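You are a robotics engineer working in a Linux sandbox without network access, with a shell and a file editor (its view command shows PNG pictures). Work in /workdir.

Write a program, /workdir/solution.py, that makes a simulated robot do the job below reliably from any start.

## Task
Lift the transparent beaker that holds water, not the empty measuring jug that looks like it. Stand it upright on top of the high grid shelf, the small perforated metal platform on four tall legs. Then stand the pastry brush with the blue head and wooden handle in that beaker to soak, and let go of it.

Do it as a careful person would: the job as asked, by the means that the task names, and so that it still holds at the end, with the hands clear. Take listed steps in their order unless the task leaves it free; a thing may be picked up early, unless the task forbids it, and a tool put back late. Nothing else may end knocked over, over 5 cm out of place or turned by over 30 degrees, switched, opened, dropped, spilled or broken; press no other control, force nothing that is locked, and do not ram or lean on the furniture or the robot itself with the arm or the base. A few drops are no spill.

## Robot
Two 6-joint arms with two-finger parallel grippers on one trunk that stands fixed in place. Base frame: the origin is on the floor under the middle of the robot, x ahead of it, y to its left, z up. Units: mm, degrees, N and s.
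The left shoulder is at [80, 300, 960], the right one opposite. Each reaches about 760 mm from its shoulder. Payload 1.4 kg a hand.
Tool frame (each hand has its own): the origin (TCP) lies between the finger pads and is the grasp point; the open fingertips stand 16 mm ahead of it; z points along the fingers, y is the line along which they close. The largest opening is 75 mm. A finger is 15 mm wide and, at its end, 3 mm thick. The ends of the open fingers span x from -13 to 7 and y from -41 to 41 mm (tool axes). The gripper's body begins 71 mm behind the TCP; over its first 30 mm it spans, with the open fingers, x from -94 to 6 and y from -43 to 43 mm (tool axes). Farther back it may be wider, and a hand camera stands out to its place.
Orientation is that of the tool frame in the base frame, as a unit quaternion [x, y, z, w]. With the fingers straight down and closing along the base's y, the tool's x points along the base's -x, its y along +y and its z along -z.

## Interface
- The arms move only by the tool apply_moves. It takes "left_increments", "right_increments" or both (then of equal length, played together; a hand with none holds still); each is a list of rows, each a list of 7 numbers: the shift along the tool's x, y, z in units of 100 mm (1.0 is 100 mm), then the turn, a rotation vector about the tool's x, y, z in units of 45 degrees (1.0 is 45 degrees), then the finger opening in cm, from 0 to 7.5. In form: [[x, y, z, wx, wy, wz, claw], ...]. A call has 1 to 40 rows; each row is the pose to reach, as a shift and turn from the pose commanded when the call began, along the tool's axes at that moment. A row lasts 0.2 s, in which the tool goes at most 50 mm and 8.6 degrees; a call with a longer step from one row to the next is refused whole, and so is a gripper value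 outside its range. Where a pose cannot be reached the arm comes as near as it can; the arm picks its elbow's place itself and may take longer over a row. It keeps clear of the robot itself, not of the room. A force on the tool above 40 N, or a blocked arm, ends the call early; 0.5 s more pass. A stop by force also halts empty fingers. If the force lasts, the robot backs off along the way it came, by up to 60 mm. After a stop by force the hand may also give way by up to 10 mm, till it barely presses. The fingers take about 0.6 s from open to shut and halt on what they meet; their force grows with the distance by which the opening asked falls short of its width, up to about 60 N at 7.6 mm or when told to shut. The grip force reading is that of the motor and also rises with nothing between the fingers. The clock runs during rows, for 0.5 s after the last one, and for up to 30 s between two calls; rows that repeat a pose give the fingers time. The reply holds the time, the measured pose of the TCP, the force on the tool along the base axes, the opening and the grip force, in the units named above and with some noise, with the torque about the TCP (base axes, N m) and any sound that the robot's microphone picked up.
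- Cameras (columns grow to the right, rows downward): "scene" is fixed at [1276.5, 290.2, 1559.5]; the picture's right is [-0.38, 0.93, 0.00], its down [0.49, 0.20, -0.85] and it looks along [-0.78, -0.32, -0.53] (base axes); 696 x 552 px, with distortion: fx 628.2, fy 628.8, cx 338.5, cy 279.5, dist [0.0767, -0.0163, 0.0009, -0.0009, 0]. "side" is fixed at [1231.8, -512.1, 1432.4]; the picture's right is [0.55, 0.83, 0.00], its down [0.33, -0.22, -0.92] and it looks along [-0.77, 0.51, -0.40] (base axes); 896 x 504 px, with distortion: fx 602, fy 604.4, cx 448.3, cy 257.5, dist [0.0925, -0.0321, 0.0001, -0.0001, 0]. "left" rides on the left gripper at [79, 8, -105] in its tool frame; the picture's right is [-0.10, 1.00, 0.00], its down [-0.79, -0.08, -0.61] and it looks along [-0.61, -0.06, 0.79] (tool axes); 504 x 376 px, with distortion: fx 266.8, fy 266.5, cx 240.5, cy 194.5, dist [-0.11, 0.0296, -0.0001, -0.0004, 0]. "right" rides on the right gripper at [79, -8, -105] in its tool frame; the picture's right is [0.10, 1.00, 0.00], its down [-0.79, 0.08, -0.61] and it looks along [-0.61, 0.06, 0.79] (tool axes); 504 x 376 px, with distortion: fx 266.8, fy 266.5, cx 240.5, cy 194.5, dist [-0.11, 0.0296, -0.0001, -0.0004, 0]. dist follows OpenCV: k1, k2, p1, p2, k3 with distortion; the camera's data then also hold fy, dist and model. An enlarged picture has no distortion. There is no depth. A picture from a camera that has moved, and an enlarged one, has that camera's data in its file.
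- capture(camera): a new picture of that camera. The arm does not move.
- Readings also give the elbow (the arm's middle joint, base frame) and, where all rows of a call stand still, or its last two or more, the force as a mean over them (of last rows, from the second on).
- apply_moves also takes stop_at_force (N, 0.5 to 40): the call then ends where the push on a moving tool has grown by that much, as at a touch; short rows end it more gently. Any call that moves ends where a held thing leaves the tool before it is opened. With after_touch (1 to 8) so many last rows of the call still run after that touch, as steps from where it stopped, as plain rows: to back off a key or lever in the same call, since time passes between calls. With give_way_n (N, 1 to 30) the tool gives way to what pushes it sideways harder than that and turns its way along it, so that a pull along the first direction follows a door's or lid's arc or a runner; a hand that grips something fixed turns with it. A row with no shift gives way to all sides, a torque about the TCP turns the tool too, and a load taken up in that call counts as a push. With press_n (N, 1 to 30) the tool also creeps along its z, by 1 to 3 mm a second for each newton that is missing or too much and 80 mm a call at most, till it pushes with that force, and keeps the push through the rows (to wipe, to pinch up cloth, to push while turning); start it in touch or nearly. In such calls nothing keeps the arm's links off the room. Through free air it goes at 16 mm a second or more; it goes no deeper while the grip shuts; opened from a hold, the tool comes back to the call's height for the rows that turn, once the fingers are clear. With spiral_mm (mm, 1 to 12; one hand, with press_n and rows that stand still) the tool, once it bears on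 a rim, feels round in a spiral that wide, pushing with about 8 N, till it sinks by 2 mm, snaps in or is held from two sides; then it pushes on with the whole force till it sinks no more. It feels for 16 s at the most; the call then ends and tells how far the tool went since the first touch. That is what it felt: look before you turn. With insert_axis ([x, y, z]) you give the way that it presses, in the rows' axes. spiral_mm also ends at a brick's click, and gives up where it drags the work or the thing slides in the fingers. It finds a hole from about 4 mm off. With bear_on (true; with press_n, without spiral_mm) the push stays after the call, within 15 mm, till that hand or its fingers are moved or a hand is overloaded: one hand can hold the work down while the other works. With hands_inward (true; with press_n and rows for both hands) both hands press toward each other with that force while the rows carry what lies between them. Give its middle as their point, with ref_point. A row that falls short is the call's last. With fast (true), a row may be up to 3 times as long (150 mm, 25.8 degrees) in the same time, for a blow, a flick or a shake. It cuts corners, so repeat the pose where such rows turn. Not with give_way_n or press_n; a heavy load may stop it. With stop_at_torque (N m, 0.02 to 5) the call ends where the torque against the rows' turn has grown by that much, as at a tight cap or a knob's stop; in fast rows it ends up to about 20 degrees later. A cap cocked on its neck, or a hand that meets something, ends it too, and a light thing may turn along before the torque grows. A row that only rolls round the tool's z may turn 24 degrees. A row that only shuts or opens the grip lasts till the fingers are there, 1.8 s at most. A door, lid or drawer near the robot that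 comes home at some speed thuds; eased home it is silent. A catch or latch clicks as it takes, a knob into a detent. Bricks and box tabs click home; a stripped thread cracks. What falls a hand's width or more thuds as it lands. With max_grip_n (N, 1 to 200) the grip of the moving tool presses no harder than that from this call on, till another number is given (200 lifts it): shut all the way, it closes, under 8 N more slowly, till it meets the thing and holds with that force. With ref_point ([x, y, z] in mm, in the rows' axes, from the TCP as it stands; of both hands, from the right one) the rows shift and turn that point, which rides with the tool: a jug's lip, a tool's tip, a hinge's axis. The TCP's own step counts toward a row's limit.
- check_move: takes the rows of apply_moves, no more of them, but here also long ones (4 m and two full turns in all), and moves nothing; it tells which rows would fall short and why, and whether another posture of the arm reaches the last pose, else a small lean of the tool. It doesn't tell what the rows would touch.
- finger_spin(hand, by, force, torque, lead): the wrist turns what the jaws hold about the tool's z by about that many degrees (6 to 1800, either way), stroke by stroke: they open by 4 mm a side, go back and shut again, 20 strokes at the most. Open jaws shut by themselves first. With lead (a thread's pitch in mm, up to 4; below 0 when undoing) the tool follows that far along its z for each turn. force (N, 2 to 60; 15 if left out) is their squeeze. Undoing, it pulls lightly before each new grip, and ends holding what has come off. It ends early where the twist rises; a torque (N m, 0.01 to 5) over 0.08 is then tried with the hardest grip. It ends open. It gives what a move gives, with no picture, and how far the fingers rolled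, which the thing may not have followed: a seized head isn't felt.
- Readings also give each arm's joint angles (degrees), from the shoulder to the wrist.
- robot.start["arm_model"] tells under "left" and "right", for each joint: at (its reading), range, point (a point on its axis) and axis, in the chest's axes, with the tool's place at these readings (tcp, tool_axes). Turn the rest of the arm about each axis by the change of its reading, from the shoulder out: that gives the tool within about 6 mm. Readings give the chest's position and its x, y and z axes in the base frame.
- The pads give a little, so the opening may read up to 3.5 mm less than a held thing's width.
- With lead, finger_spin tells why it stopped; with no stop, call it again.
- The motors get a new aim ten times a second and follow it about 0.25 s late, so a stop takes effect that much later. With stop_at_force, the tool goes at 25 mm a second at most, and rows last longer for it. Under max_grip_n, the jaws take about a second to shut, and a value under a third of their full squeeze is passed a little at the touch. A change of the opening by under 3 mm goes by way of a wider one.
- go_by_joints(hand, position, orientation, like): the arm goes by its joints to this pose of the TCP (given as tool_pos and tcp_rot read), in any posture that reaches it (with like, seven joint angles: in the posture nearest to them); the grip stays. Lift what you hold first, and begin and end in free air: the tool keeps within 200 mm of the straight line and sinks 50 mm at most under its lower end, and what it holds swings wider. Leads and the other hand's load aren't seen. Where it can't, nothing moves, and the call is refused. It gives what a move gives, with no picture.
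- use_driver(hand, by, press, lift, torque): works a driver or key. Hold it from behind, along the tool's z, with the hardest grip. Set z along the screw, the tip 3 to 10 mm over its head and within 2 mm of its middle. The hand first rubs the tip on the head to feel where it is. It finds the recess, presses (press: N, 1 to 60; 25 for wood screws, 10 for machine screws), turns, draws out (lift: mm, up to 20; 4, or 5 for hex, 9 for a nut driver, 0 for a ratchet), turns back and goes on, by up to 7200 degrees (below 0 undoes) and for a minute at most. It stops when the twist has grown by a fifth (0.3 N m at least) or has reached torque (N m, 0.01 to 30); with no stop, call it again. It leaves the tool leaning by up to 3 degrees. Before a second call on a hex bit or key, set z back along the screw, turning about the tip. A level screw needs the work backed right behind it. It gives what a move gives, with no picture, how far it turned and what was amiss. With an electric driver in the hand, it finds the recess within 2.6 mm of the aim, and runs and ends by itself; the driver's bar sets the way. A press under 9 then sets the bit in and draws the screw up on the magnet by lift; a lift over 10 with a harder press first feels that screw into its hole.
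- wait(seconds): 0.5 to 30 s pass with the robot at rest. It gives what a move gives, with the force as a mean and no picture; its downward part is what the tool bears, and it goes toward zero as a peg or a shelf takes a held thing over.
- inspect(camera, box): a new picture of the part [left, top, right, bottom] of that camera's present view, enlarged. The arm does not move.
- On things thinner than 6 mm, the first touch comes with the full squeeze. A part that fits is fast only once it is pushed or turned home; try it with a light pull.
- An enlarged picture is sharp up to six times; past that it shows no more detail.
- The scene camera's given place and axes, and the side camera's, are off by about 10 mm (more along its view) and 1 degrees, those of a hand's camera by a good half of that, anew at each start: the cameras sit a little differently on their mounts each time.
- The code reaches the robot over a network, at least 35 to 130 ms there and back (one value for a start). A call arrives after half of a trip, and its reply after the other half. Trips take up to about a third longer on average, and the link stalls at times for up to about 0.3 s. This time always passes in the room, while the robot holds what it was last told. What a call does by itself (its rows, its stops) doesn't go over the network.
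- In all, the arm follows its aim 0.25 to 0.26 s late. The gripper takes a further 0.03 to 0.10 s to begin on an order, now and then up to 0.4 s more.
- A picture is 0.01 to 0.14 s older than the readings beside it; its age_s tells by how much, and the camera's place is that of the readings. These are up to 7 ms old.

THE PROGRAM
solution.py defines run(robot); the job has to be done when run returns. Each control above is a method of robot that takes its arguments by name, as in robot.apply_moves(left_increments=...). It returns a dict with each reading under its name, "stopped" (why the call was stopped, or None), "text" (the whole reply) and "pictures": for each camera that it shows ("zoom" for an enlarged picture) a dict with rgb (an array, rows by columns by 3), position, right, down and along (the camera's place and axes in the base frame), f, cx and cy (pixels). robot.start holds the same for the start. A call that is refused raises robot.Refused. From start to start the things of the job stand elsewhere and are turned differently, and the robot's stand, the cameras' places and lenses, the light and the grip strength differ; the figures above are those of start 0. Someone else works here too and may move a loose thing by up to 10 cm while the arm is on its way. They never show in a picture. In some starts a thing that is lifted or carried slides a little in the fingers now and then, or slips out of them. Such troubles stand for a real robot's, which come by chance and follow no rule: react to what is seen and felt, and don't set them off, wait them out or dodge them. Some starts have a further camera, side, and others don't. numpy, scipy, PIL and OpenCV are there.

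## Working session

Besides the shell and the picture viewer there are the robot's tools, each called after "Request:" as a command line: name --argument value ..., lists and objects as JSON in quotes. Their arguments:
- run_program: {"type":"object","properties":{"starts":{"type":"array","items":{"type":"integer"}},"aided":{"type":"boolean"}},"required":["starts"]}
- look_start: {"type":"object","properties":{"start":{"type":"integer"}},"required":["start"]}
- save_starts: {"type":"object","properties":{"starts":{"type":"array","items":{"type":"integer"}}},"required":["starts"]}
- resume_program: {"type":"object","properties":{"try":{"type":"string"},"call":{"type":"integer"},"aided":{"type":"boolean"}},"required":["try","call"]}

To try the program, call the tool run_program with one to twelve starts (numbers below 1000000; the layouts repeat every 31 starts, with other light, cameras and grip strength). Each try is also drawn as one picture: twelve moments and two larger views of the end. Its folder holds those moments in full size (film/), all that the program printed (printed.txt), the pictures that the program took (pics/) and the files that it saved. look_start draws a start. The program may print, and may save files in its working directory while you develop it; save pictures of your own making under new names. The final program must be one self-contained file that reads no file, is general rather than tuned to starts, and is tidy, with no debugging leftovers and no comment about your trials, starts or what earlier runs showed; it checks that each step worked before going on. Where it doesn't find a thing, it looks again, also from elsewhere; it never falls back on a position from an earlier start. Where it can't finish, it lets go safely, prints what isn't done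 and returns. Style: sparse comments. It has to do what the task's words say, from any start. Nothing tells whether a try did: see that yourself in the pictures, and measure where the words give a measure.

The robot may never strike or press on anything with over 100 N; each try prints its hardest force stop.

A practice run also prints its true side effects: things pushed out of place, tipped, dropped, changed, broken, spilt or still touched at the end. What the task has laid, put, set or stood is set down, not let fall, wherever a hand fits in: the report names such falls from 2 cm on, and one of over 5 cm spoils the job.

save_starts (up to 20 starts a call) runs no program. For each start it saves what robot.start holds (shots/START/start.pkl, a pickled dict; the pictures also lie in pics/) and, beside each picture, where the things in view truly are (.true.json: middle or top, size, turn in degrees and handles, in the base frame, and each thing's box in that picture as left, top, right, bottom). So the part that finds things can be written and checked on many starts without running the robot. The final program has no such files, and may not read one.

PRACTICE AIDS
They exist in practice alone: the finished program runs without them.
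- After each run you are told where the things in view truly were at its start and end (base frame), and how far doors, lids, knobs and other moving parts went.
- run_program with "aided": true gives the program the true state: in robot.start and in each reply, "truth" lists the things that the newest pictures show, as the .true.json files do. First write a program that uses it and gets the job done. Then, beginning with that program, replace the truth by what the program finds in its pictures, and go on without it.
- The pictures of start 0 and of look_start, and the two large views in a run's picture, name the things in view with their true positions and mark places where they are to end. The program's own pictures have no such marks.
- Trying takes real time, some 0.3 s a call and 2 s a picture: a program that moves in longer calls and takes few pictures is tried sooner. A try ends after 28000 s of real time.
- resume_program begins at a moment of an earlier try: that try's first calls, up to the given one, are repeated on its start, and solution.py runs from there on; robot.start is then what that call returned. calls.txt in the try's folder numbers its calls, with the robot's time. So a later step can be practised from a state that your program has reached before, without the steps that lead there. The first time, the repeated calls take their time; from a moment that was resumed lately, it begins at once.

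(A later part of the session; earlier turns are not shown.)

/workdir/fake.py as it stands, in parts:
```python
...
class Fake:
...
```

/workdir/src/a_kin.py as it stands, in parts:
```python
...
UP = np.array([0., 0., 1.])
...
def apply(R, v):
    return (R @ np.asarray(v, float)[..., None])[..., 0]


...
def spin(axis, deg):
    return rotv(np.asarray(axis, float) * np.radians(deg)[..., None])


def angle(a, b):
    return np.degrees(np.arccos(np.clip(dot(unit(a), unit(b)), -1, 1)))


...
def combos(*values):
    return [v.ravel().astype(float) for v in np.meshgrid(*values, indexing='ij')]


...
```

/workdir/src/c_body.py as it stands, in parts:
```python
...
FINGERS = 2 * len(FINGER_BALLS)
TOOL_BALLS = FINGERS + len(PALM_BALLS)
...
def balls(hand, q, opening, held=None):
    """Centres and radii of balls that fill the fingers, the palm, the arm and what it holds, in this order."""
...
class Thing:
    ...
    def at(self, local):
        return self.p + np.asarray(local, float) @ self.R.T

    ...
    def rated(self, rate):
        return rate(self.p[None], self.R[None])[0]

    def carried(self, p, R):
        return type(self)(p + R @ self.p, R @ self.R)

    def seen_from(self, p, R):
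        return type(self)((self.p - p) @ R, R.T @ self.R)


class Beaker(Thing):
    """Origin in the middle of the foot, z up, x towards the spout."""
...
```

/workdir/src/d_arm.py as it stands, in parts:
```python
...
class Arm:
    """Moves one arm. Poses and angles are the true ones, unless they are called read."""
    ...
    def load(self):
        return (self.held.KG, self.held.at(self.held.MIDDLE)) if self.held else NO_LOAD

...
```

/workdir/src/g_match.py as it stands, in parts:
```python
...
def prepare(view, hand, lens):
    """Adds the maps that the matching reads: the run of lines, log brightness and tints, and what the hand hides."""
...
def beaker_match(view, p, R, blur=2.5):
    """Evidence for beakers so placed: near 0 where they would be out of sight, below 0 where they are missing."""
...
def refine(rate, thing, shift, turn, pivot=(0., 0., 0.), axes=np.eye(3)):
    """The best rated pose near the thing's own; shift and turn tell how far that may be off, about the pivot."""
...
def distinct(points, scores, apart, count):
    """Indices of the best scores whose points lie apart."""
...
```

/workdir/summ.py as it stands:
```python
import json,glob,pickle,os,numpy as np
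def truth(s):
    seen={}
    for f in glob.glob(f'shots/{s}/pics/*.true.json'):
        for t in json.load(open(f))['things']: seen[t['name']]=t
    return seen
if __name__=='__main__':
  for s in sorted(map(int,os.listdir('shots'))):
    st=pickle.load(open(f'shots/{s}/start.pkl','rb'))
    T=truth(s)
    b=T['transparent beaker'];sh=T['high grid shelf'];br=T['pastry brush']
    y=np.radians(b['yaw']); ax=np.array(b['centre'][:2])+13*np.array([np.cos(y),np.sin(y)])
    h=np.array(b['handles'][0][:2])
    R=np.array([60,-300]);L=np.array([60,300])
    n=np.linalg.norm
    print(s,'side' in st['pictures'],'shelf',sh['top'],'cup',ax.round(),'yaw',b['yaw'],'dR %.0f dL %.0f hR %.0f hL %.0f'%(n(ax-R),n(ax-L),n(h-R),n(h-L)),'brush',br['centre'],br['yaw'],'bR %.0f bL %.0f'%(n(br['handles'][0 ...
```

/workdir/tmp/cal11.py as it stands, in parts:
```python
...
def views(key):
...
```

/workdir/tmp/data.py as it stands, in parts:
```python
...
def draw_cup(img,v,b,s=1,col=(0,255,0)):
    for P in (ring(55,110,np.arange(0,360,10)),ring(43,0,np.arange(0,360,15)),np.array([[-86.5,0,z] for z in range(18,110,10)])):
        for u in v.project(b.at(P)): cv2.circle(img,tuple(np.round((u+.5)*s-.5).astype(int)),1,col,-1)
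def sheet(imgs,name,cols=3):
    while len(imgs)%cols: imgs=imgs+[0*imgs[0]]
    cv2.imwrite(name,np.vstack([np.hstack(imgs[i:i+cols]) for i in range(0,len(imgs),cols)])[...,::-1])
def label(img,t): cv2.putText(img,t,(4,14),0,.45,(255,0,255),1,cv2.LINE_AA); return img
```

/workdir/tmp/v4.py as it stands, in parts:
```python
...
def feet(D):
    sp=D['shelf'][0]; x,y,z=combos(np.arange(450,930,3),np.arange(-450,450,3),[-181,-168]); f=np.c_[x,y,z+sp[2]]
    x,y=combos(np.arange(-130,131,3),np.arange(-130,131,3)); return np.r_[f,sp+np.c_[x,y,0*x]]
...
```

```bash
cd /workdir && grep "!!" runs/030_start21/printed.txt | head -3 | cut -c1-330; cat > tmp/q6.py <<'E'
import sys; sys.path.insert(0,'.')
from fake import *
for l,r in (([-42.1,40.6,73.6,1,27.8,-8],[39,40.8,40.5,48.2,-23.7,68.9]),([-8.2,43.7,62.5,42.3,-57.6,-68.8],[59.9,34.1,56.3,63.4,-63.2,-18.5])):
    (A,ra),(B,rb)=balls('left',np.array(l,float),0.),balls('right',np.array(r,float),0.)
    d=cdist(A,B)-ra[:,None]-rb
    for k in np.argsort(d.ravel())[:4]:
        i,j=np.unravel_index(k,d.shape); print(round(d[i,j]),i,j,A[i],B[j])
    print()
print(FINGERS,TOOL_BALLS)
E
python tmp/q6.py
```

```text
   !! t=294 left hand out of reach, approached as far as the arm can: row 9 (row 9: the arm would meet the other arm; short by 6.0 mm and 2.0 degrees) from [-49.9  42.8  69.3  12.4  48.3 -29. ] to [-40.1  39.8  74.5  -0.7  23.5  -5.8] 14 read [-42.2  41.5  72.9   1.8  27.8  -9.9] F [ 3.5 -5.4  0.2] other [ 38.5  41.8  39.3  49.5
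   !! t=295 right hand out of reach, approached as far as the arm can: row 3 (row 3: the arm would meet the other arm; short by 4.0 mm and 1.0 degrees) from [ 38.7  42.4  39.5  49.5 -23.1  68.7] to [ 45.1  12.2  57.3  35.  -42.4  65.9] 23 read [ 38.7  41.2  40.4  48.6 -23.5  68.6] F [9.2 8.1 4.3] other [-42.2  41.5  72.9   1.8  
   !! t=296 right hand out of reach, approached as far as the arm can: row 1 (row 1: the arm would meet the other arm; short by 9.0 mm and 1.0 degrees) from [ 38.7  41.2  40.4  48.6 -23.5  68.6] to [33.3 19.7 44.7 37.8 -6.2 61.6] 21 read [ 38.7  41.1  40.6  48.4 -23.5  68.6] F [4.  3.  1.3] other [-42.2  41.5  72.9   1.8  27.8  
5 43 31 [ 457.5  -59.2 1144.8] [ 512.1  -31.1 1158.4]
6 43 33 [ 457.5  -59.2 1144.8] [ 493.7   -7.2 1138.6]
7 43 37 [ 457.5  -59.2 1144.8] [ 460.5    7.9 1190.7]
8 43 36 [ 457.5  -59.2 1144.8] [ 488.6   12.6 1170.3]

32 50 43 [ 261.   271.  1167.3] [ 314.3  138.7 1200.6]
41 42 13 [ 449.2  135.1 1111.4] [ 387.5   96.6 1123.2]
42 49 43 [ 326.9  261.5 1188.7] [ 314.3  138.7 1200.6]
45 42 27 [ 449.2  135.1 1111.4] [ 395.3   89.7 1144.7]

28 43
```

```bash
cd /workdir && grep -B4 -A3 "off its way" runs/030_start29/printed.txt runs/030_start2/printed.txt | cut -d- -f2- | cut -c1-220; cat tmp/q3.py; python - <<'E'
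import pickle,numpy as np
np.set_printoptions(suppress=True,precision=1,linewidth=200)
D=pickle.load(open('runs/030_start30/views.pkl','rb'))
for i,v in enumerate(D['views'][:46]):
    if v['tag']=='sight': print(i,v['hand'],v['read'],v['tool'][0],v['opening'])
E
```

```text
    #46 left sightb [1.2] moved [ 0.1  0.3 -0.1] [-0.  0.  0.] err [-1.  1. -3.] axis 1 
    down [ 1.1  6.3  9.7 14.8] q [ -1.  57.  54.  64. -31. -91.] trim [-0.   0.2 -0.7  0.5 -0.  -0.1] 
    shut 
the fingers did not get the brush
runs/030_start29/printed.txt:the right arm is off its way
    foundb [580.2 183.8 861.3] -102 views 50 err [-1.  3. -5.] axis 2 
pick left place 180.0 pitch 80.0 lean 12.0 twist 0.0 score -4.8
    #50 left sightb [0.59] moved [0.1 0.8 0.1] [ 0.  0. -0.] err [-0.  4. -5.] axis 2 
-
    #44 left sightb [1.34] moved [ 0.7 -1.3 -0.7] [0. 0. 0.] err [ 4. -4.  2.] axis 2 
    down [12.  17.7 24.1 29.8] q [ -9.  56.  48.  47. -41.  61.] trim [ 0.3 -0.5  0.1 -0.3 -0.4  0. ] 
    shut 
the fingers did not get the brush
runs/030_start2/printed.txt:the right arm is off its way
    foundb [627.8 100.8 866.2] 84 views 48 err [-0.  0.  0.] axis 1 
pick left place 75.0 pitch 45.0 lean 0.0 twist 30.0 score -3.9
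    #48 left sightb [1.23] moved [ 0.3 -2.7  0. ] [-0. -0. -0.] err [ 0. -3.  0.] axis 1 
import sys; sys.path.insert(0,'/workdir/tmp')
from data import *
name,D,vs=load(sys.argv[1])[0]
ims=[label(v.rgb.copy(),'%d %s open %.1f z %.0f'%(i,v.hand,v.opening,v.tool[0][2])) for i,v in enumerate(vs) if v.tag=='sight']
sheet(ims[-int(sys.argv[2]):],'tmp/m.png',3)
10 right [ 22.5  42.6  75.1 -23.3  29.7  -2.4] [ 650.2   22.7 1016.7] 23.7
11 right [ 25.5  55.8  46.4   8.4  23.8 -14.7] [669.   42.8 978.8] 23.7
12 right [ 36.3  53.5  47.7  10.4 -28.7   8.8] [656.9  31.7 989.5] 6.1
15 left [-35.5  47.3  69.2 -14.3  17.1  -2.8] [ 614.7  -67.3 1014.2] 24.2
16 left [-35.   63.2  36.5  15.1  18.5  -0.6] [641.5 -72.9 979.3] 24.2
19 left [-36.5  48.1  67.9 -13.8  21.7  -2.9] [ 614.3  -67.1 1013.4] 23.9
20 left [-35.9  65.1  32.4  17.6  22.5  -2.4] [640.2 -74.  981. ] 23.9
24 left [-38.   50.   65.4 -13.3  28.3  -3.8] [ 613.9  -68.  1011.4] 24.1
25 left [-37.1  65.6  33.3  14.4  27.9  -2.9] [640.  -74.5 981.1] 24.1
26 left [-14.   49.9  59.6  10.2 -52.   24.7] [615.9  23.3 987.4] 4.4
29 right [ 26.5  37.1  82.1 -21.5  29.7  -3.7] [ 603.7   49.2 1014. ] 23.8
30 right [ 30.7  51.7  49.5  16.1  19.2 -16.3] [620.8  70.6 974.3] 23.8
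31 right [32.5 49.1 52.6 14.2 -7.8  0. ] [641.9  30.3 980.6] 5.7
35 left [-35.9  50.7  61.2  -3.7  53.3 -10.4] [ 620.7   22.5 1012.1] 24.1
36 left [-31.4  58.6  42.4  23.2  42.3 -27.4] [645.5  30.2 976.6] 24.1
37 left [-19.9  61.   37.3  17.5  -9.3  -4.6] [688.1  22.8 986.2] 3.6
40 right [ 37.9  15.5 115.  -16.2 -25.   15. ] [505.6 -46.1 953. ] 33.8
41 right [ 34.   27.8 100.3 -14.2 -23.2  14. ] [569.5 -39.2 942.6] 33.8
42 right [ 34.1  23.1  99.2 -10.6 -22.5  13.4] [563.3 -39.9 980. ] 19.0
43 right [11.2 -6.3 92.9 24.  -0.8  2.7] [ 498.3 -220.6 1152.6] 17.1
```

```bash
cd /workdir && cat tmp/data.py; grep -n "sight ev" runs/030_start30/printed.txt | sed -n 4,10p; python - <<'E'
import sys; sys.path.insert(0,'/workdir/tmp')
from data import *
ims=[]
for run,ids in (('030_start30',(16,20,25,41,42,43)),('030_start26',(21,22,23))):
    name,D,vs=load(run)[0]
    ims+=[label(vs[i].rgb.copy(),'%s %d %s open %.1f'%(run[4:],i,vs[i].tag,vs[i].opening)) for i in ids]
sheet(ims,'tmp/m.png',3)
E
```

```text
import sys,glob,pickle; sys.path.insert(0,'/workdir')
from fake import *
def cup_truth(T,off):
    b=T['transparent beaker']; c=np.array(b['centre'])+13*heading(b['yaw']); 
    if 'beaker' in T and abs(T['beaker']['yaw']-b['yaw'])<1: c=np.array(T['beaker']['top'])-4*UP
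    else: c[2]-=55
    return Beaker(c+off,spin(UP,b['yaw'])),b['tilt']
def load(pattern):
    out=[]
    for f in sorted(glob.glob('/workdir/runs/'+pattern+'/views.pkl')):
        D=pickle.load(open(f,'rb')); vs=[]
        for d in D['views']:
            v=View(d); v.tag=d['tag']; v.T=d['T']; v.hand=d['hand']; v.opening=d['opening']; v.tool=d['tool']; v.read=d['read']; v.run=f.split('/')[-2]; vs.append(v)
        out.append((f.split('/')[-2],D,vs))
    return out
def draw_cup(img,v,b,s=1,col=(0,255,0)):
    for P in (ring(55,110,np.arange(0,360,10)),ring(43,0,np.arange(0,360,15)),np.array([[-86.5,0,z] for z in range(18,110,10)])):
        for u in v.project(b.at(P)): cv2.circle(img,tuple(np.round((u+.5)*s-.5).astype(int)),1,col,-1)
def sheet(imgs,name,cols=3):
    while len(imgs)%cols: imgs=imgs+[0*imgs[0]]
    cv2.imwrite(name,np.vstack([np.hstack(imgs[i:i+cols]) for i in range(0,len(imgs),cols)])[...,::-1])
def label(img,t): cv2.putText(img,t,(4,14),0,.45,(255,0,255),1,cv2.LINE_AA); return img
13:    sight ev 0.66 handle 0.31/0.50 moved [-0.5  2.2 -1.2] tilt 0
14:    sight ev 0.57 handle 0.44/1.00 moved [ 3.4 -1.9  1. ] tilt 0
18:    sight ev 0.63 handle 0.16/0.50 moved [-0.1 -0.7 -0.3] tilt 0
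19:    sight ev 0.06 handle 0.26/1.00 moved [ 2.5 -5.   0.6] tilt 0
23:    sight ev 0.69 handle 0.14/0.50 moved [-2.4 -2.3 -0.8] tilt 0
24:    sight ev 0.57 handle 0.20/1.00 moved [ 5.3 -3.5  0.3] tilt 0
27:    sight ev 0.58 handle 0.22/1.00 moved [  6.3 -13.3   0.8] tilt 8
```

View /workdir/tmp/m.png

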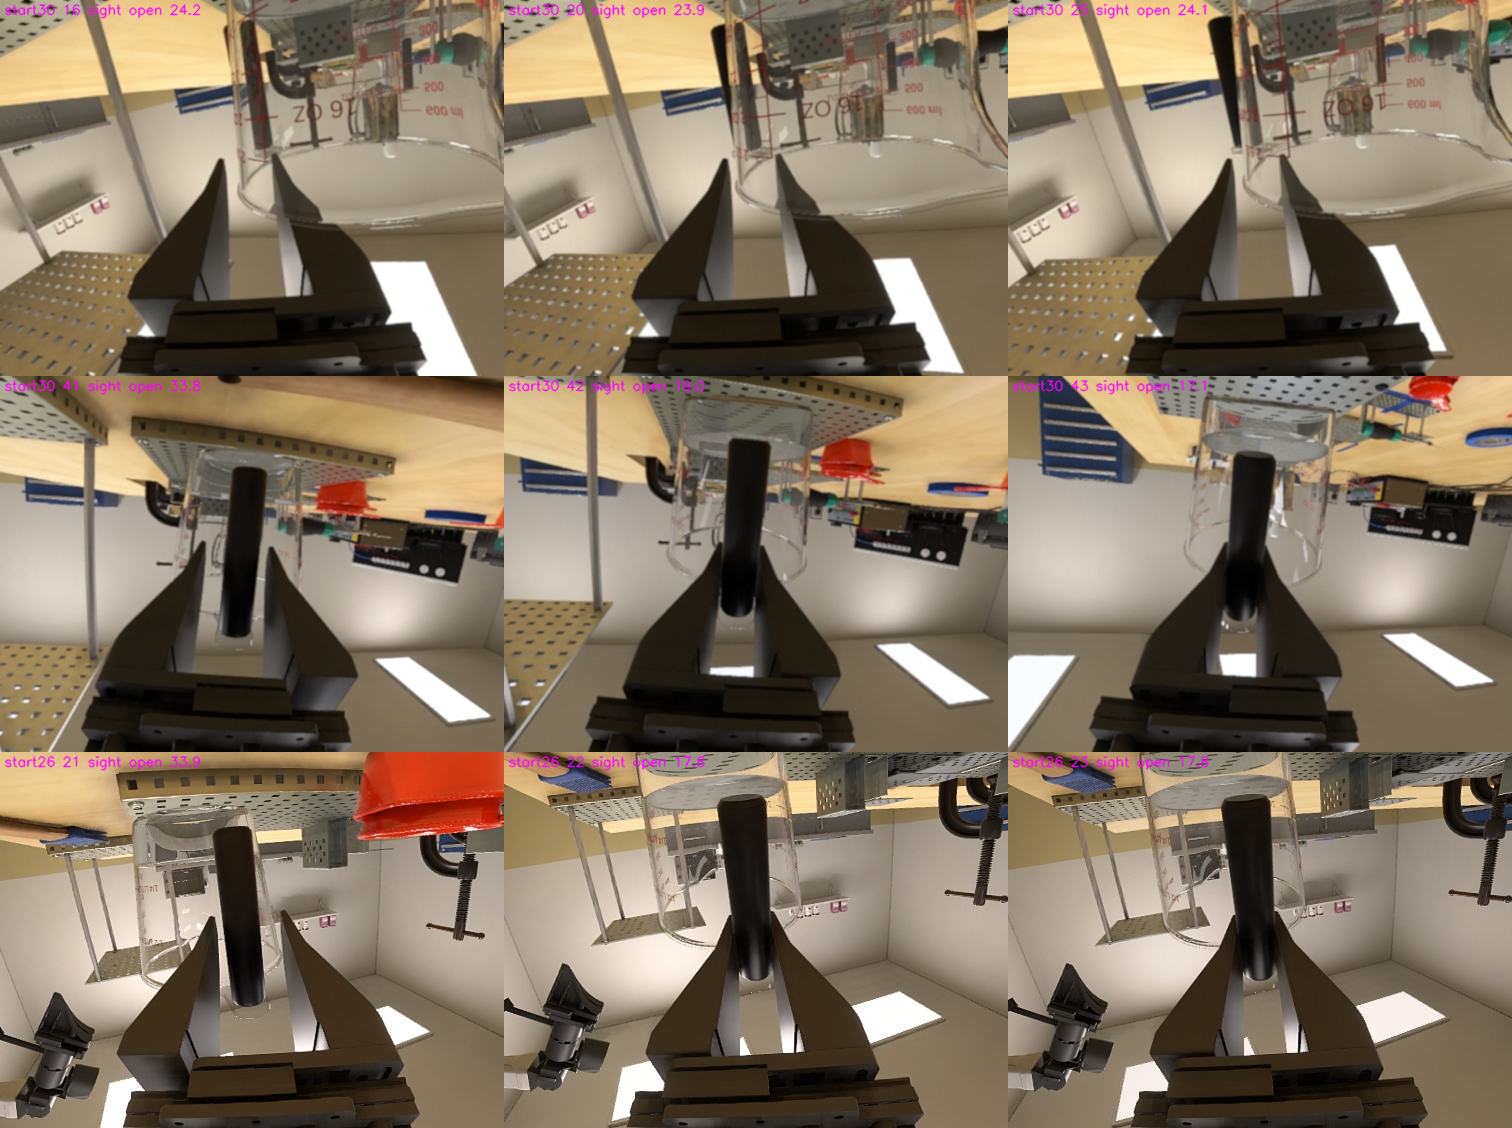

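```bash
cd /workdir && cat > tmp/q7.py <<'E'
import sys; sys.path.insert(0,'/workdir/tmp')
from data import *
import glob,re
L={}
def prep(v,n):
    if (n,v.hand) not in L: L[n,v.hand]=Arm(Fake(n),v.hand).lens
    prepare(v,v.hand,L[n,v.hand])
def search_hanging(view,beaker,p,R):
    def rate(p,R): return beaker_match(view,p,R,1.5)
    turn,slide=combos(np.arange(-36,37,3),np.arange(-24,7,3))
    turned=spin(R[:,1],turn); feet=p+apply(turned,beaker.p-p+np.outer(slide,beaker.R[:,2])); turned=turned@beaker.R
    odds=-np.abs(turn)/200-np.abs(slide)/200
    ks=distinct(np.c_[turn,slide],beaker_match(view,feet,turned)+odds,9,3)
    pivot=(p-beaker.p)@beaker.R
    found=[refine(rate,Beaker(feet[k],turned[k]),[4,4,4],[3,3,5],pivot) for k in ks]
    return found[np.argmax([b.rated(rate) for b in found]+odds[ks])],rate
ims=[]
for name,D,vs in load('028_*')+load('030_*'):
    n=int(name.split('start')[1]); S=[(i,v) for i,v in enumerate(vs) if v.tag=='sight']
    tr=[int(x) for x in re.findall(r'hover true \[.*\] \S+ (\d+)',open(f'runs/{name}/printed.txt').read())]
    held=None; out=[]
    for (i0,v0),(i,v) in zip(S,S[1:]):
        if 30<v0.opening<36 and v.opening<22:
            prep(v0,n); p,R=v0.tool; yaw=np.arange(0,360,3.); Rs=spin(UP,yaw); ps=p-Rs@[-86.5,0,70]+R[:,2]*[6,6,0]
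            ps=np.r_[ps,ps-16*UP]; Rs=np.r_[Rs,Rs]
            k=beaker_match(v0,ps,Rs).argmax(); b=refine(lambda p,R:beaker_match(v0,p,R,1.5),Beaker(ps[k],Rs[k]),[3,3,3],[0,0,3],[-86.5,0,70])
            held=b.seen_from(b.at([-86.5,0,round(((p-b.p)[2]-71)/16)*16+70]),R)
        elif v.opening>22: held=None
        if held and v.opening<22:
            prep(v,n); p,R=v.tool; exp=held.carried(p,R); t=time.time()
            b,rate=search_hanging(v,exp,p,R); o=refine(rate,exp,[4,4,6],[4,4,5],[-86.5,0,70])
            out.append('#%d new ev %.2f t%.0f z%.0f old ev %.2f t%.0f'%(i,b.rated(rate),angle(b.R[:,2],UP),((p-b.p)@b.R)[2],o.rated(rate),angle(o.R[:,2],UP)))
            if angle(b.R[:,2],UP)>7:
                im=v.rgb.copy(); draw_cup(im,v,b); ims.append(label(im,name+out[-1]))
    if out: print(name,tr,'\n    '+'\n    '.join(out))
sheet(ims[-9:],'tmp/m.png',3)
E
python tmp/q7.py
```

```text
028_start16 [4, 1] 
    #11 new ev 0.96 t24 z89 old ev 0.91 t5
    #16 new ev 0.38 t13 z67 old ev 0.29 t3
    #17 new ev 0.50 t3 z69 old ev 0.50 t3
028_start18 [7, 1, 1] 
    #36 new ev 0.90 t3 z69 old ev 0.92 t2
    #37 new ev 0.90 t5 z69 old ev 0.93 t5
028_start20 [0, 0, 0] 
    #23 new ev 1.00 t1 z68 old ev 0.97 t1
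    #24 new ev 1.02 t1 z68 old ev 1.00 t1
028_start21 [2, 1] 
    #11 new ev 0.23 t10 z69 old ev 0.14 t6
    #16 new ev 0.75 t1 z69 old ev 0.75 t1
    #17 new ev 0.72 t1 z69 old ev 0.72 t1
028_start25 [1, 12, 35, 24, 29] 
    #23 new ev 0.93 t18 z87 old ev 0.71 t17
    #24 new ev 0.92 t18 z87 old ev 0.34 t10
    #29 new ev 0.77 t18 z87 old ev 0.06 t5
    #30 new ev 0.74 t18 z87 old ev 0.06 t7
    #35 new ev 0.81 t21 z88 old ev 0.03 t4
    #36 new ev 0.81 t21 z87 old ev -0.03 t5
    #41 new ev 0.48 t2 z82 old ev 0.46 t4
    #42 new ev 0.50 t2 z81 old ev 0.47 t4
028_start9 [0, 1] 
    #17 new ev 0.29 t2 z70 old ev 0.28 t1
    #18 new ev 0.26 t4 z70 old ev 0.25 t1
030_start16 [1, 1] 
    #11 new ev 0.79 t3 z66 old ev 0.74 t2
    #16 new ev 0.27 t1 z69 old ev 0.30 t1
    #17 new ev 0.53 t6 z70 old ev 0.51 t5
030_start2 [1] 
    #21 new ev 0.89 t2 z68 old ev 0.87 t2
    #22 new ev 0.89 t2 z68 old ev 0.90 t2
030_start21 [2] 
    #11 new ev 0.27 t1 z65 old ev 0.27 t2
030_start23 [1, 0] 
    #15 new ev 0.71 t2 z69 old ev 0.71 t2
    #16 new ev 0.82 t2 z69 old ev 0.81 t2
030_start25 [1, 1, 1] 
    #22 new ev 0.89 t1 z65 old ev 0.90 t1
    #23 new ev 0.88 t4 z66 old ev 0.86 t3
030_start26 [0, 20, 1] 
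    #22 new ev 0.46 t31 z79 old ev 0.12 t2
    #23 new ev 0.44 t31 z80 old ev -0.01 t2
    #28 new ev 0.37 t2 z90 old ev 0.11 t3
    #29 new ev 0.18 t1 z68 old ev 0.21 t1
030_start29 [1, 2] 
    #22 new ev 0.91 t2 z67 old ev 0.89 t2
    #23 new ev 1.07 t5 z67 old ev 1.06 t5
030_start30 [1, 1, 1, 1, 21] 
    #42 new ev 0.46 t6 z81 old ev 0.51 t1
    #43 new ev 0.47 t2 z79 old ev 0.57 t3
```

```bash
cd /workdir && ls && wc -l src/*.py && cat build.sh && cat src/a_kin.py src/d_arm.py
```

```text
__pycache__
build.sh
dev.py
fake.py
mont.py
pics
runs
shots
solution.py
src
src_bak_0340
start0
summ.py
tmp
  160 src/a_kin.py
  190 src/b_vis.py
  128 src/c_body.py
  146 src/d_arm.py
  218 src/f_scene.py
  199 src/g_match.py
   76 src/h_survey.py
  316 src/k_beaker.py
   53 src/kin.py
  169 src/m_brush.py
   29 src/mv0.py
  229 src/n_soak.py
  135 src/vis0.py
   31 src/x_run.py
 2079 total
#!/bin/bash
# usage: build.sh extra.py ...   (modules + extras -> solution.py)
cd /workdir; cat src/[a-x]_*.py "$@" > solution.py; python3 -m py_compile solution.py
"""Stands the beaker of water on the high grid shelf, then stands the pastry brush in it."""
from types import SimpleNamespace

import cv2
import numpy as np
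from scipy import ndimage
from scipy.optimize import least_squares
from scipy.spatial import cKDTree
from scipy.spatial.distance import cdist
from scipy.spatial.transform import Rotation

UP = np.array([0., 0., 1.])
HANDS = ('left', 'right')


class Trouble(Exception):
    """A step did not work."""


# ---------------------------------------------------------------- geometry

def length(v):
    return np.linalg.norm(v, axis=-1)


def unit(v):
    return np.asarray(v, float) / np.maximum(length(v), 1e-9)[..., None]


def dot(a, b):
    return (a * b).sum(-1)


def apply(R, v):
    return (R @ np.asarray(v, float)[..., None])[..., 0]


def inverse(R):
    return np.swapaxes(R, -1, -2)


def rotv(v):
    v = np.asarray(v, float)
    return Rotation.from_rotvec(v.reshape(-1, 3)).as_matrix().reshape(v.shape + (3,))


def logm(R):
    return Rotation.from_matrix(R.reshape(-1, 3, 3)).as_rotvec().reshape(R.shape[:-1])


def spin(axis, deg):
    return rotv(np.asarray(axis, float) * np.radians(deg)[..., None])


def angle(a, b):
    return np.degrees(np.arccos(np.clip(dot(unit(a), unit(b)), -1, 1)))


def heading(deg):
    a = np.radians(deg)
    return np.stack([np.cos(a), np.sin(a), 0 * a], -1)


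def bearing(v):
    return np.degrees(np.arctan2(v[..., 1], v[..., 0]))


def wrap(value, period=360.):
    return (value + period / 2) % period - period / 2


def combos(*values):
    return [v.ravel().astype(float) for v in np.meshgrid(*values, indexing='ij')]


def rows(table, indices, **more):
    """Picks single entries out of a table of equally long columns."""
    return [SimpleNamespace(**{name: column[k] for name, column in vars(table).items()}, **more) for k in indices]


def tool_rot(yaw, pitch, roll=0.):
    """Fingers point to heading yaw, pitch degrees below level; roll 0 has the camera underneath."""
    yaw, pitch, roll = np.broadcast_arrays(*[np.asarray(v, float) for v in (yaw, pitch, roll)])
    p, r = np.radians(pitch)[..., None], np.radians(roll)[..., None]
    z, y = heading(yaw) * np.cos(p) - UP * np.sin(p), heading(yaw + 90)
    x = np.cross(y, z) * np.cos(r) + y * np.sin(r)
    return np.stack([x, np.cross(z, x), z], -1)


# ---------------------------------------------------------------- the arms' build

BASE = {'left': np.array([60., 300., 960.]), 'right': np.array([60., -300., 960.])}
UPPER, FORE, BEND, WRIST = 264., 252.2, 13.77, 74.
REACH_OUT = np.array([44., 0., 166.7])
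Q_LOW = np.array([-100., -60., 26., -83., -82., -106.])
Q_HIGH = np.array([100., 110., 150., 83., 82., 106.])
LINK_KG = np.array([1.47, .98, .47, .4, .7])


def ik(hand, p, R):
    """Joint angles for a tool pose, and by how much it lies beyond the arm's reach; the elbow stays bent."""
    w = p - R @ REACH_OUT - BASE[hand]
    a = bearing(w)
    e, n, z = heading(a), heading(a + 90), R[..., 2]
    s = (np.arctan2(dot(z, e), z[..., 2]) + np.pi / 2) % (2 * np.pi) - np.pi / 2
    x0 = np.cross(n, e * np.sin(s)[..., None] + UP * np.cos(s)[..., None])
    q5 = np.arcsin(np.clip(dot(z, n), -1, 1))
    q6 = np.arctan2(dot(np.cross(x0, R[..., 0]), z), dot(x0, R[..., 0]))
    r, h = dot(w, e) - 20 - WRIST * np.sin(s), w[..., 2] - WRIST * np.cos(s)
    span = np.hypot(r, h)
    bend = np.arccos(np.clip((span ** 2 - UPPER ** 2 - FORE ** 2) / (2 * UPPER * FORE), -1, .99))
    q2 = np.arctan2(r, h) - np.arctan2(FORE * np.sin(bend), UPPER + FORE * np.cos(bend))
    q3 = bend + np.radians(BEND)
    return np.degrees(np.stack([np.radians(a), q2, q3, s - q2 - q3, q5, q6], -1)), span - UPPER - FORE


def chain(hand, q):
    q = np.asarray(q, float)
    e, n, t = heading(q[..., 0]), heading(q[..., 0] + 90), np.radians(q)[..., None]

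    def way(a):
        return e * np.sin(a) + UP * np.cos(a)

    shoulder = BASE[hand] + 20 * e
    elbow = shoulder + UPPER * way(t[..., 1, :])
    knuckle = elbow + FORE * way(t[..., 1, :] + t[..., 2, :] - np.radians(BEND))
    d = way(t[..., 1, :] + t[..., 2, :] + t[..., 3, :])
    z, x0 = d * np.cos(t[..., 4, :]) + n * np.sin(t[..., 4, :]), np.cross(n, d)
    x = x0 * np.cos(t[..., 5, :]) + np.cross(z, x0) * np.sin(t[..., 5, :])
    R = np.stack([x, np.cross(z, x), z], -1)
    wrist = knuckle + WRIST * d
    return dict(shoulder=shoulder, elbow=elbow, knuckle=knuckle, wrist=wrist, n=n, x0=x0, R=R,
                p=wrist + R @ REACH_OUT)


def fk(hand, q):
    c = chain(hand, q)
    return c['p'], c['R']


def slack(q):
    """Degrees left to the nearest joint limit."""
    return np.minimum(q - Q_LOW, Q_HIGH - q).min(-1)


def torques(hand, q, kg=0., at=(0., 0., 0.), links=LINK_KG):
    """What the arm's weight and a load at a point of the tool frame put on the joints, in N m."""
    c = chain(hand, q)
    R, wrist = c['R'], c['wrist']
    weights = [(c['shoulder'] + c['elbow']) / 2, (c['elbow'] + c['knuckle']) / 2,
               (c['knuckle'] + wrist) / 2 - 20 * c['x0'], wrist + 10 * R[..., 2], wrist + R @ [3., 0., 80.],
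               c['p'] + R @ np.asarray(at, float)]
    masses = np.r_[links, kg]
    joints = [(c['shoulder'], c['n']), (c['elbow'], c['n']), (c['knuckle'], c['n']), (wrist, -c['x0']),
              (wrist, R[..., 2])]
    out = [0 * wrist[..., 0]]
    for j, (origin, axis) in enumerate(joints):
        lever = sum(m * (w - origin) for m, w in zip(masses[j:], weights[j:]))
        out.append(.00981 * (lever[..., 0] * axis[..., 1] - lever[..., 1] * axis[..., 0]))
    return np.stack(out, -1)


# ---------------------------------------------------------------- one arm

# What the readings leave out: joint offsets, base shift, base tilt, camera shift, camera turn, joint softness.
USUAL = np.array([.15, -.3, .3, 0, 0, 0, 1.3, -1.6, -2, 0, -.9, 0, 0, 1, -.1, -.3, 0, .85, .9, .7, 1.35])
SPREAD = np.array([.45, .5, .4, 3.3, 2, 2.8, 2.5, 3.2, 1.6, .3, .5, .8, .5, .7, .45, .3, .4, .25, .25, .25, .5])
REST = np.array([0., 26.6, 93.2, 60., 0., 0.])
SAG = np.array([0., .06, .06, .35, .35, .35])  # degrees per N m that the readings do not show
GIVE = np.array([0., .66, .66, 3.8, 3.8, 3.8])  # degrees per N m of load that they do show
DRAG = np.array([.22, .68, .38, .38, .28, .28])  # degrees by which friction holds a joint back
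NO_LOAD = (0., (0., 0., 0.))


class Arm:
    """Moves one arm. Poses and angles are the true ones, unless they are called read."""

    def __init__(self, robot, hand):
        self.robot, self.hand, self.errors = robot, hand, USUAL.copy()
        self.claw, self.held, self.trim, self.known = 75., None, np.zeros(6), False
        self.take(robot.start)
        self.aim = self.want = self.read
        self.way = np.zeros(6)
        p, R = fk(hand, self.read)
        self.lens = View(robot.start['pictures'][hand])
        self.lens.p, self.lens.R = (self.lens.p - p) @ R, R.T @ self.lens.R
        self.lens.p = self.lens.p + fit_mount(self.lens, hand)[0]

    def take(self, reply):
        R = Rotation.from_quat(reply[self.hand + '_tcp_rot']).as_matrix()
        self.read = ik(self.hand, np.array(reply[self.hand + '_tool_pos'], float), R)[0]
        self.opening, self.force = reply[self.hand + '_opening'], np.array(reply[self.hand + '_force'], float)

    def load(self):
        return (self.held.KG, self.held.at(self.held.MIDDLE)) if self.held else NO_LOAD

    def stand(self, x):
        slip = fk(self.hand, REST + np.r_[0, 0, 0, x[3:6]])[0] - fk(self.hand, REST)[0]
        return BASE[self.hand] + x[6:9] - slip, rotv(np.radians([x[9], x[10], 0]))

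    def bend(self, q, x, load):
        return x[:6] + SAG * torques(self.hand, q, *load) * np.r_[1, x[17:21], 1]

    def true(self, read, x, load):
        p, R = fk(self.hand, read + self.bend(read, x, load))
        origin, tilt = self.stand(x)
        return origin + (p - BASE[self.hand]) @ tilt.T, tilt @ R

    def camera(self, p, R, x):
        return p + R @ (self.lens.p + x[11:14]), R @ rotv(np.radians(x[14:17])) @ self.lens.R

    def as_read(self, p, R):
        origin, tilt = self.stand(self.errors)
        q = ik(self.hand, BASE[self.hand] + (p - origin) @ tilt, tilt.T @ R)[0]
        return q - self.bend(q, self.errors, self.load())

    def pose(self):
        return self.true(self.read, self.errors, self.load())

    def joints(self):
        return ik(self.hand, *self.pose())[0]

    def solve(self, p, R):
        """Joint angles for a pose, and the degrees that they keep from the limits."""
        q = ik(self.hand, p, R)[0]
        return q, np.minimum(slack(q), slack(self.as_read(p, R)))

    def send(self, aims, **options):
        (p0, R0), (p, R) = fk(self.hand, self.aim), fk(self.hand, aims)
        steps = np.c_[(p - p0) @ R0 / 100, logm(R0.T @ R) / (np.pi / 4), np.full(len(aims), self.claw / 10)]
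        try:
            reply = self.robot.apply_moves(**{self.hand + '_increments': steps.tolist()}, **options)
        except self.robot.Refused as refusal:
            raise Trouble(f'a move of the {self.hand} arm was refused: {refusal}') from None
        self.take(reply)
        self.aim = aims[-1]
        if reply['stopped']:
            self.start_over()
            self.aim = self.read
            raise Trouble(f'the {self.hand} arm was stopped: {reply["stopped"]}')
        if 'out of reach' in reply['text']:
            self.start_over()
            raise Trouble(f'the {self.hand} arm could not reach a pose')

    def start_over(self):
        """After a call that ended early, takes the robot's command to be what holds the arm where it is."""
        self.trim, self.way, self.want = np.zeros(6), np.zeros(6), self.read
        self.aim = self.read + self.lead(self.read)

    def lead(self, read):
        """How far ahead of a posture the motors must aim to hold it."""
        return self.trim + DRAG * self.way - GIVE * torques(self.hand, read, *self.load(), 0 * LINK_KG)

    def play(self, reads):
        aims, extra = [], self.aim - self.want - self.lead(self.want)
        for k, read in enumerate(reads):
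            self.way = np.clip(self.way + np.clip((read - self.want) / .08, -1, 1), -1, 1)
            self.want = read
            aims.append(read + self.lead(read) + extra * max(0, 1 - (k + 1) / min(6, len(reads) - 2)))
        self.send(np.array(aims))

    def follow(self, p, R, speed=1.):
        """Goes smoothly through closely spaced poses, the first of which is about the present one."""
        read = self.as_read(p, R)
        read += (self.want - read[0]) * np.linspace(1, 0, len(read))[:, None]
        lag = np.abs(np.diff(ik(self.hand, p, R)[0] - read, axis=0)).max(1)
        p, R = fk(self.hand, read)
        times = np.max([np.abs(np.diff(read, axis=0)).max(1) / 20, length(np.diff(p, axis=0)) / 100, lag / 3,
                        np.degrees(length(logm(inverse(R[:-1]) @ R[1:]))) / 17], 0) / speed + 1e-4
        clock = np.r_[0, np.cumsum(times)]
        parts = int(clock[-1] / 4.7) + 1
        for k in range(parts):
            u = np.linspace(0, 1, int(7.5 * clock[-1] / parts) + 3)[1:]
            u = np.r_[u, [1] * (3 if k == parts - 1 else 0)]
            when = (k + u * u * (3 - 2 * u)) * clock[-1] / parts
            self.play(np.stack([np.interp(when, clock, joint) for joint in read.T], 1))

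    def line(self, p, R, speed=.5):
        self.follow(*between(*self.pose(), p, R), speed)

    def settle(self, p, R, within=1.):
        """Takes out the error at which the soft joints come to rest."""
        for _ in range(5):
            now, turned = self.pose()
            if length(now - p) < within and np.degrees(length(logm(turned.T @ R))) < .6 * within:
                break
            short = self.want - self.read
            self.way = np.clip(self.way + short / .15, -1, 1)
            self.trim = self.trim + .8 * short
            self.trim /= max(np.abs(self.trim).max() / 3, 1)
            self.play(np.array([self.as_read(p, R)] * 5))
        if length(self.pose()[0] - p) > 8 + 2 * within:
            raise Trouble(f'the {self.hand} hand is held back')

    def ease(self, p, R):
        """Stops pressing down: aims at this pose, but only as low as the hand has got."""
        self.line(np.r_[p[:2], self.pose()[0][2]], R, .1)

    def grip(self, opening, force=200.):
        self.claw = opening
        self.send(np.array([self.aim] * 7), max_grip_n=force)


def between(p0, R0, p1, R1, count=30):
    t = np.linspace(0, 1, count)[:, None]
    return p0 + t * (p1 - p0), R0 @ rotv(t * logm(R0.T @ R1))
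```

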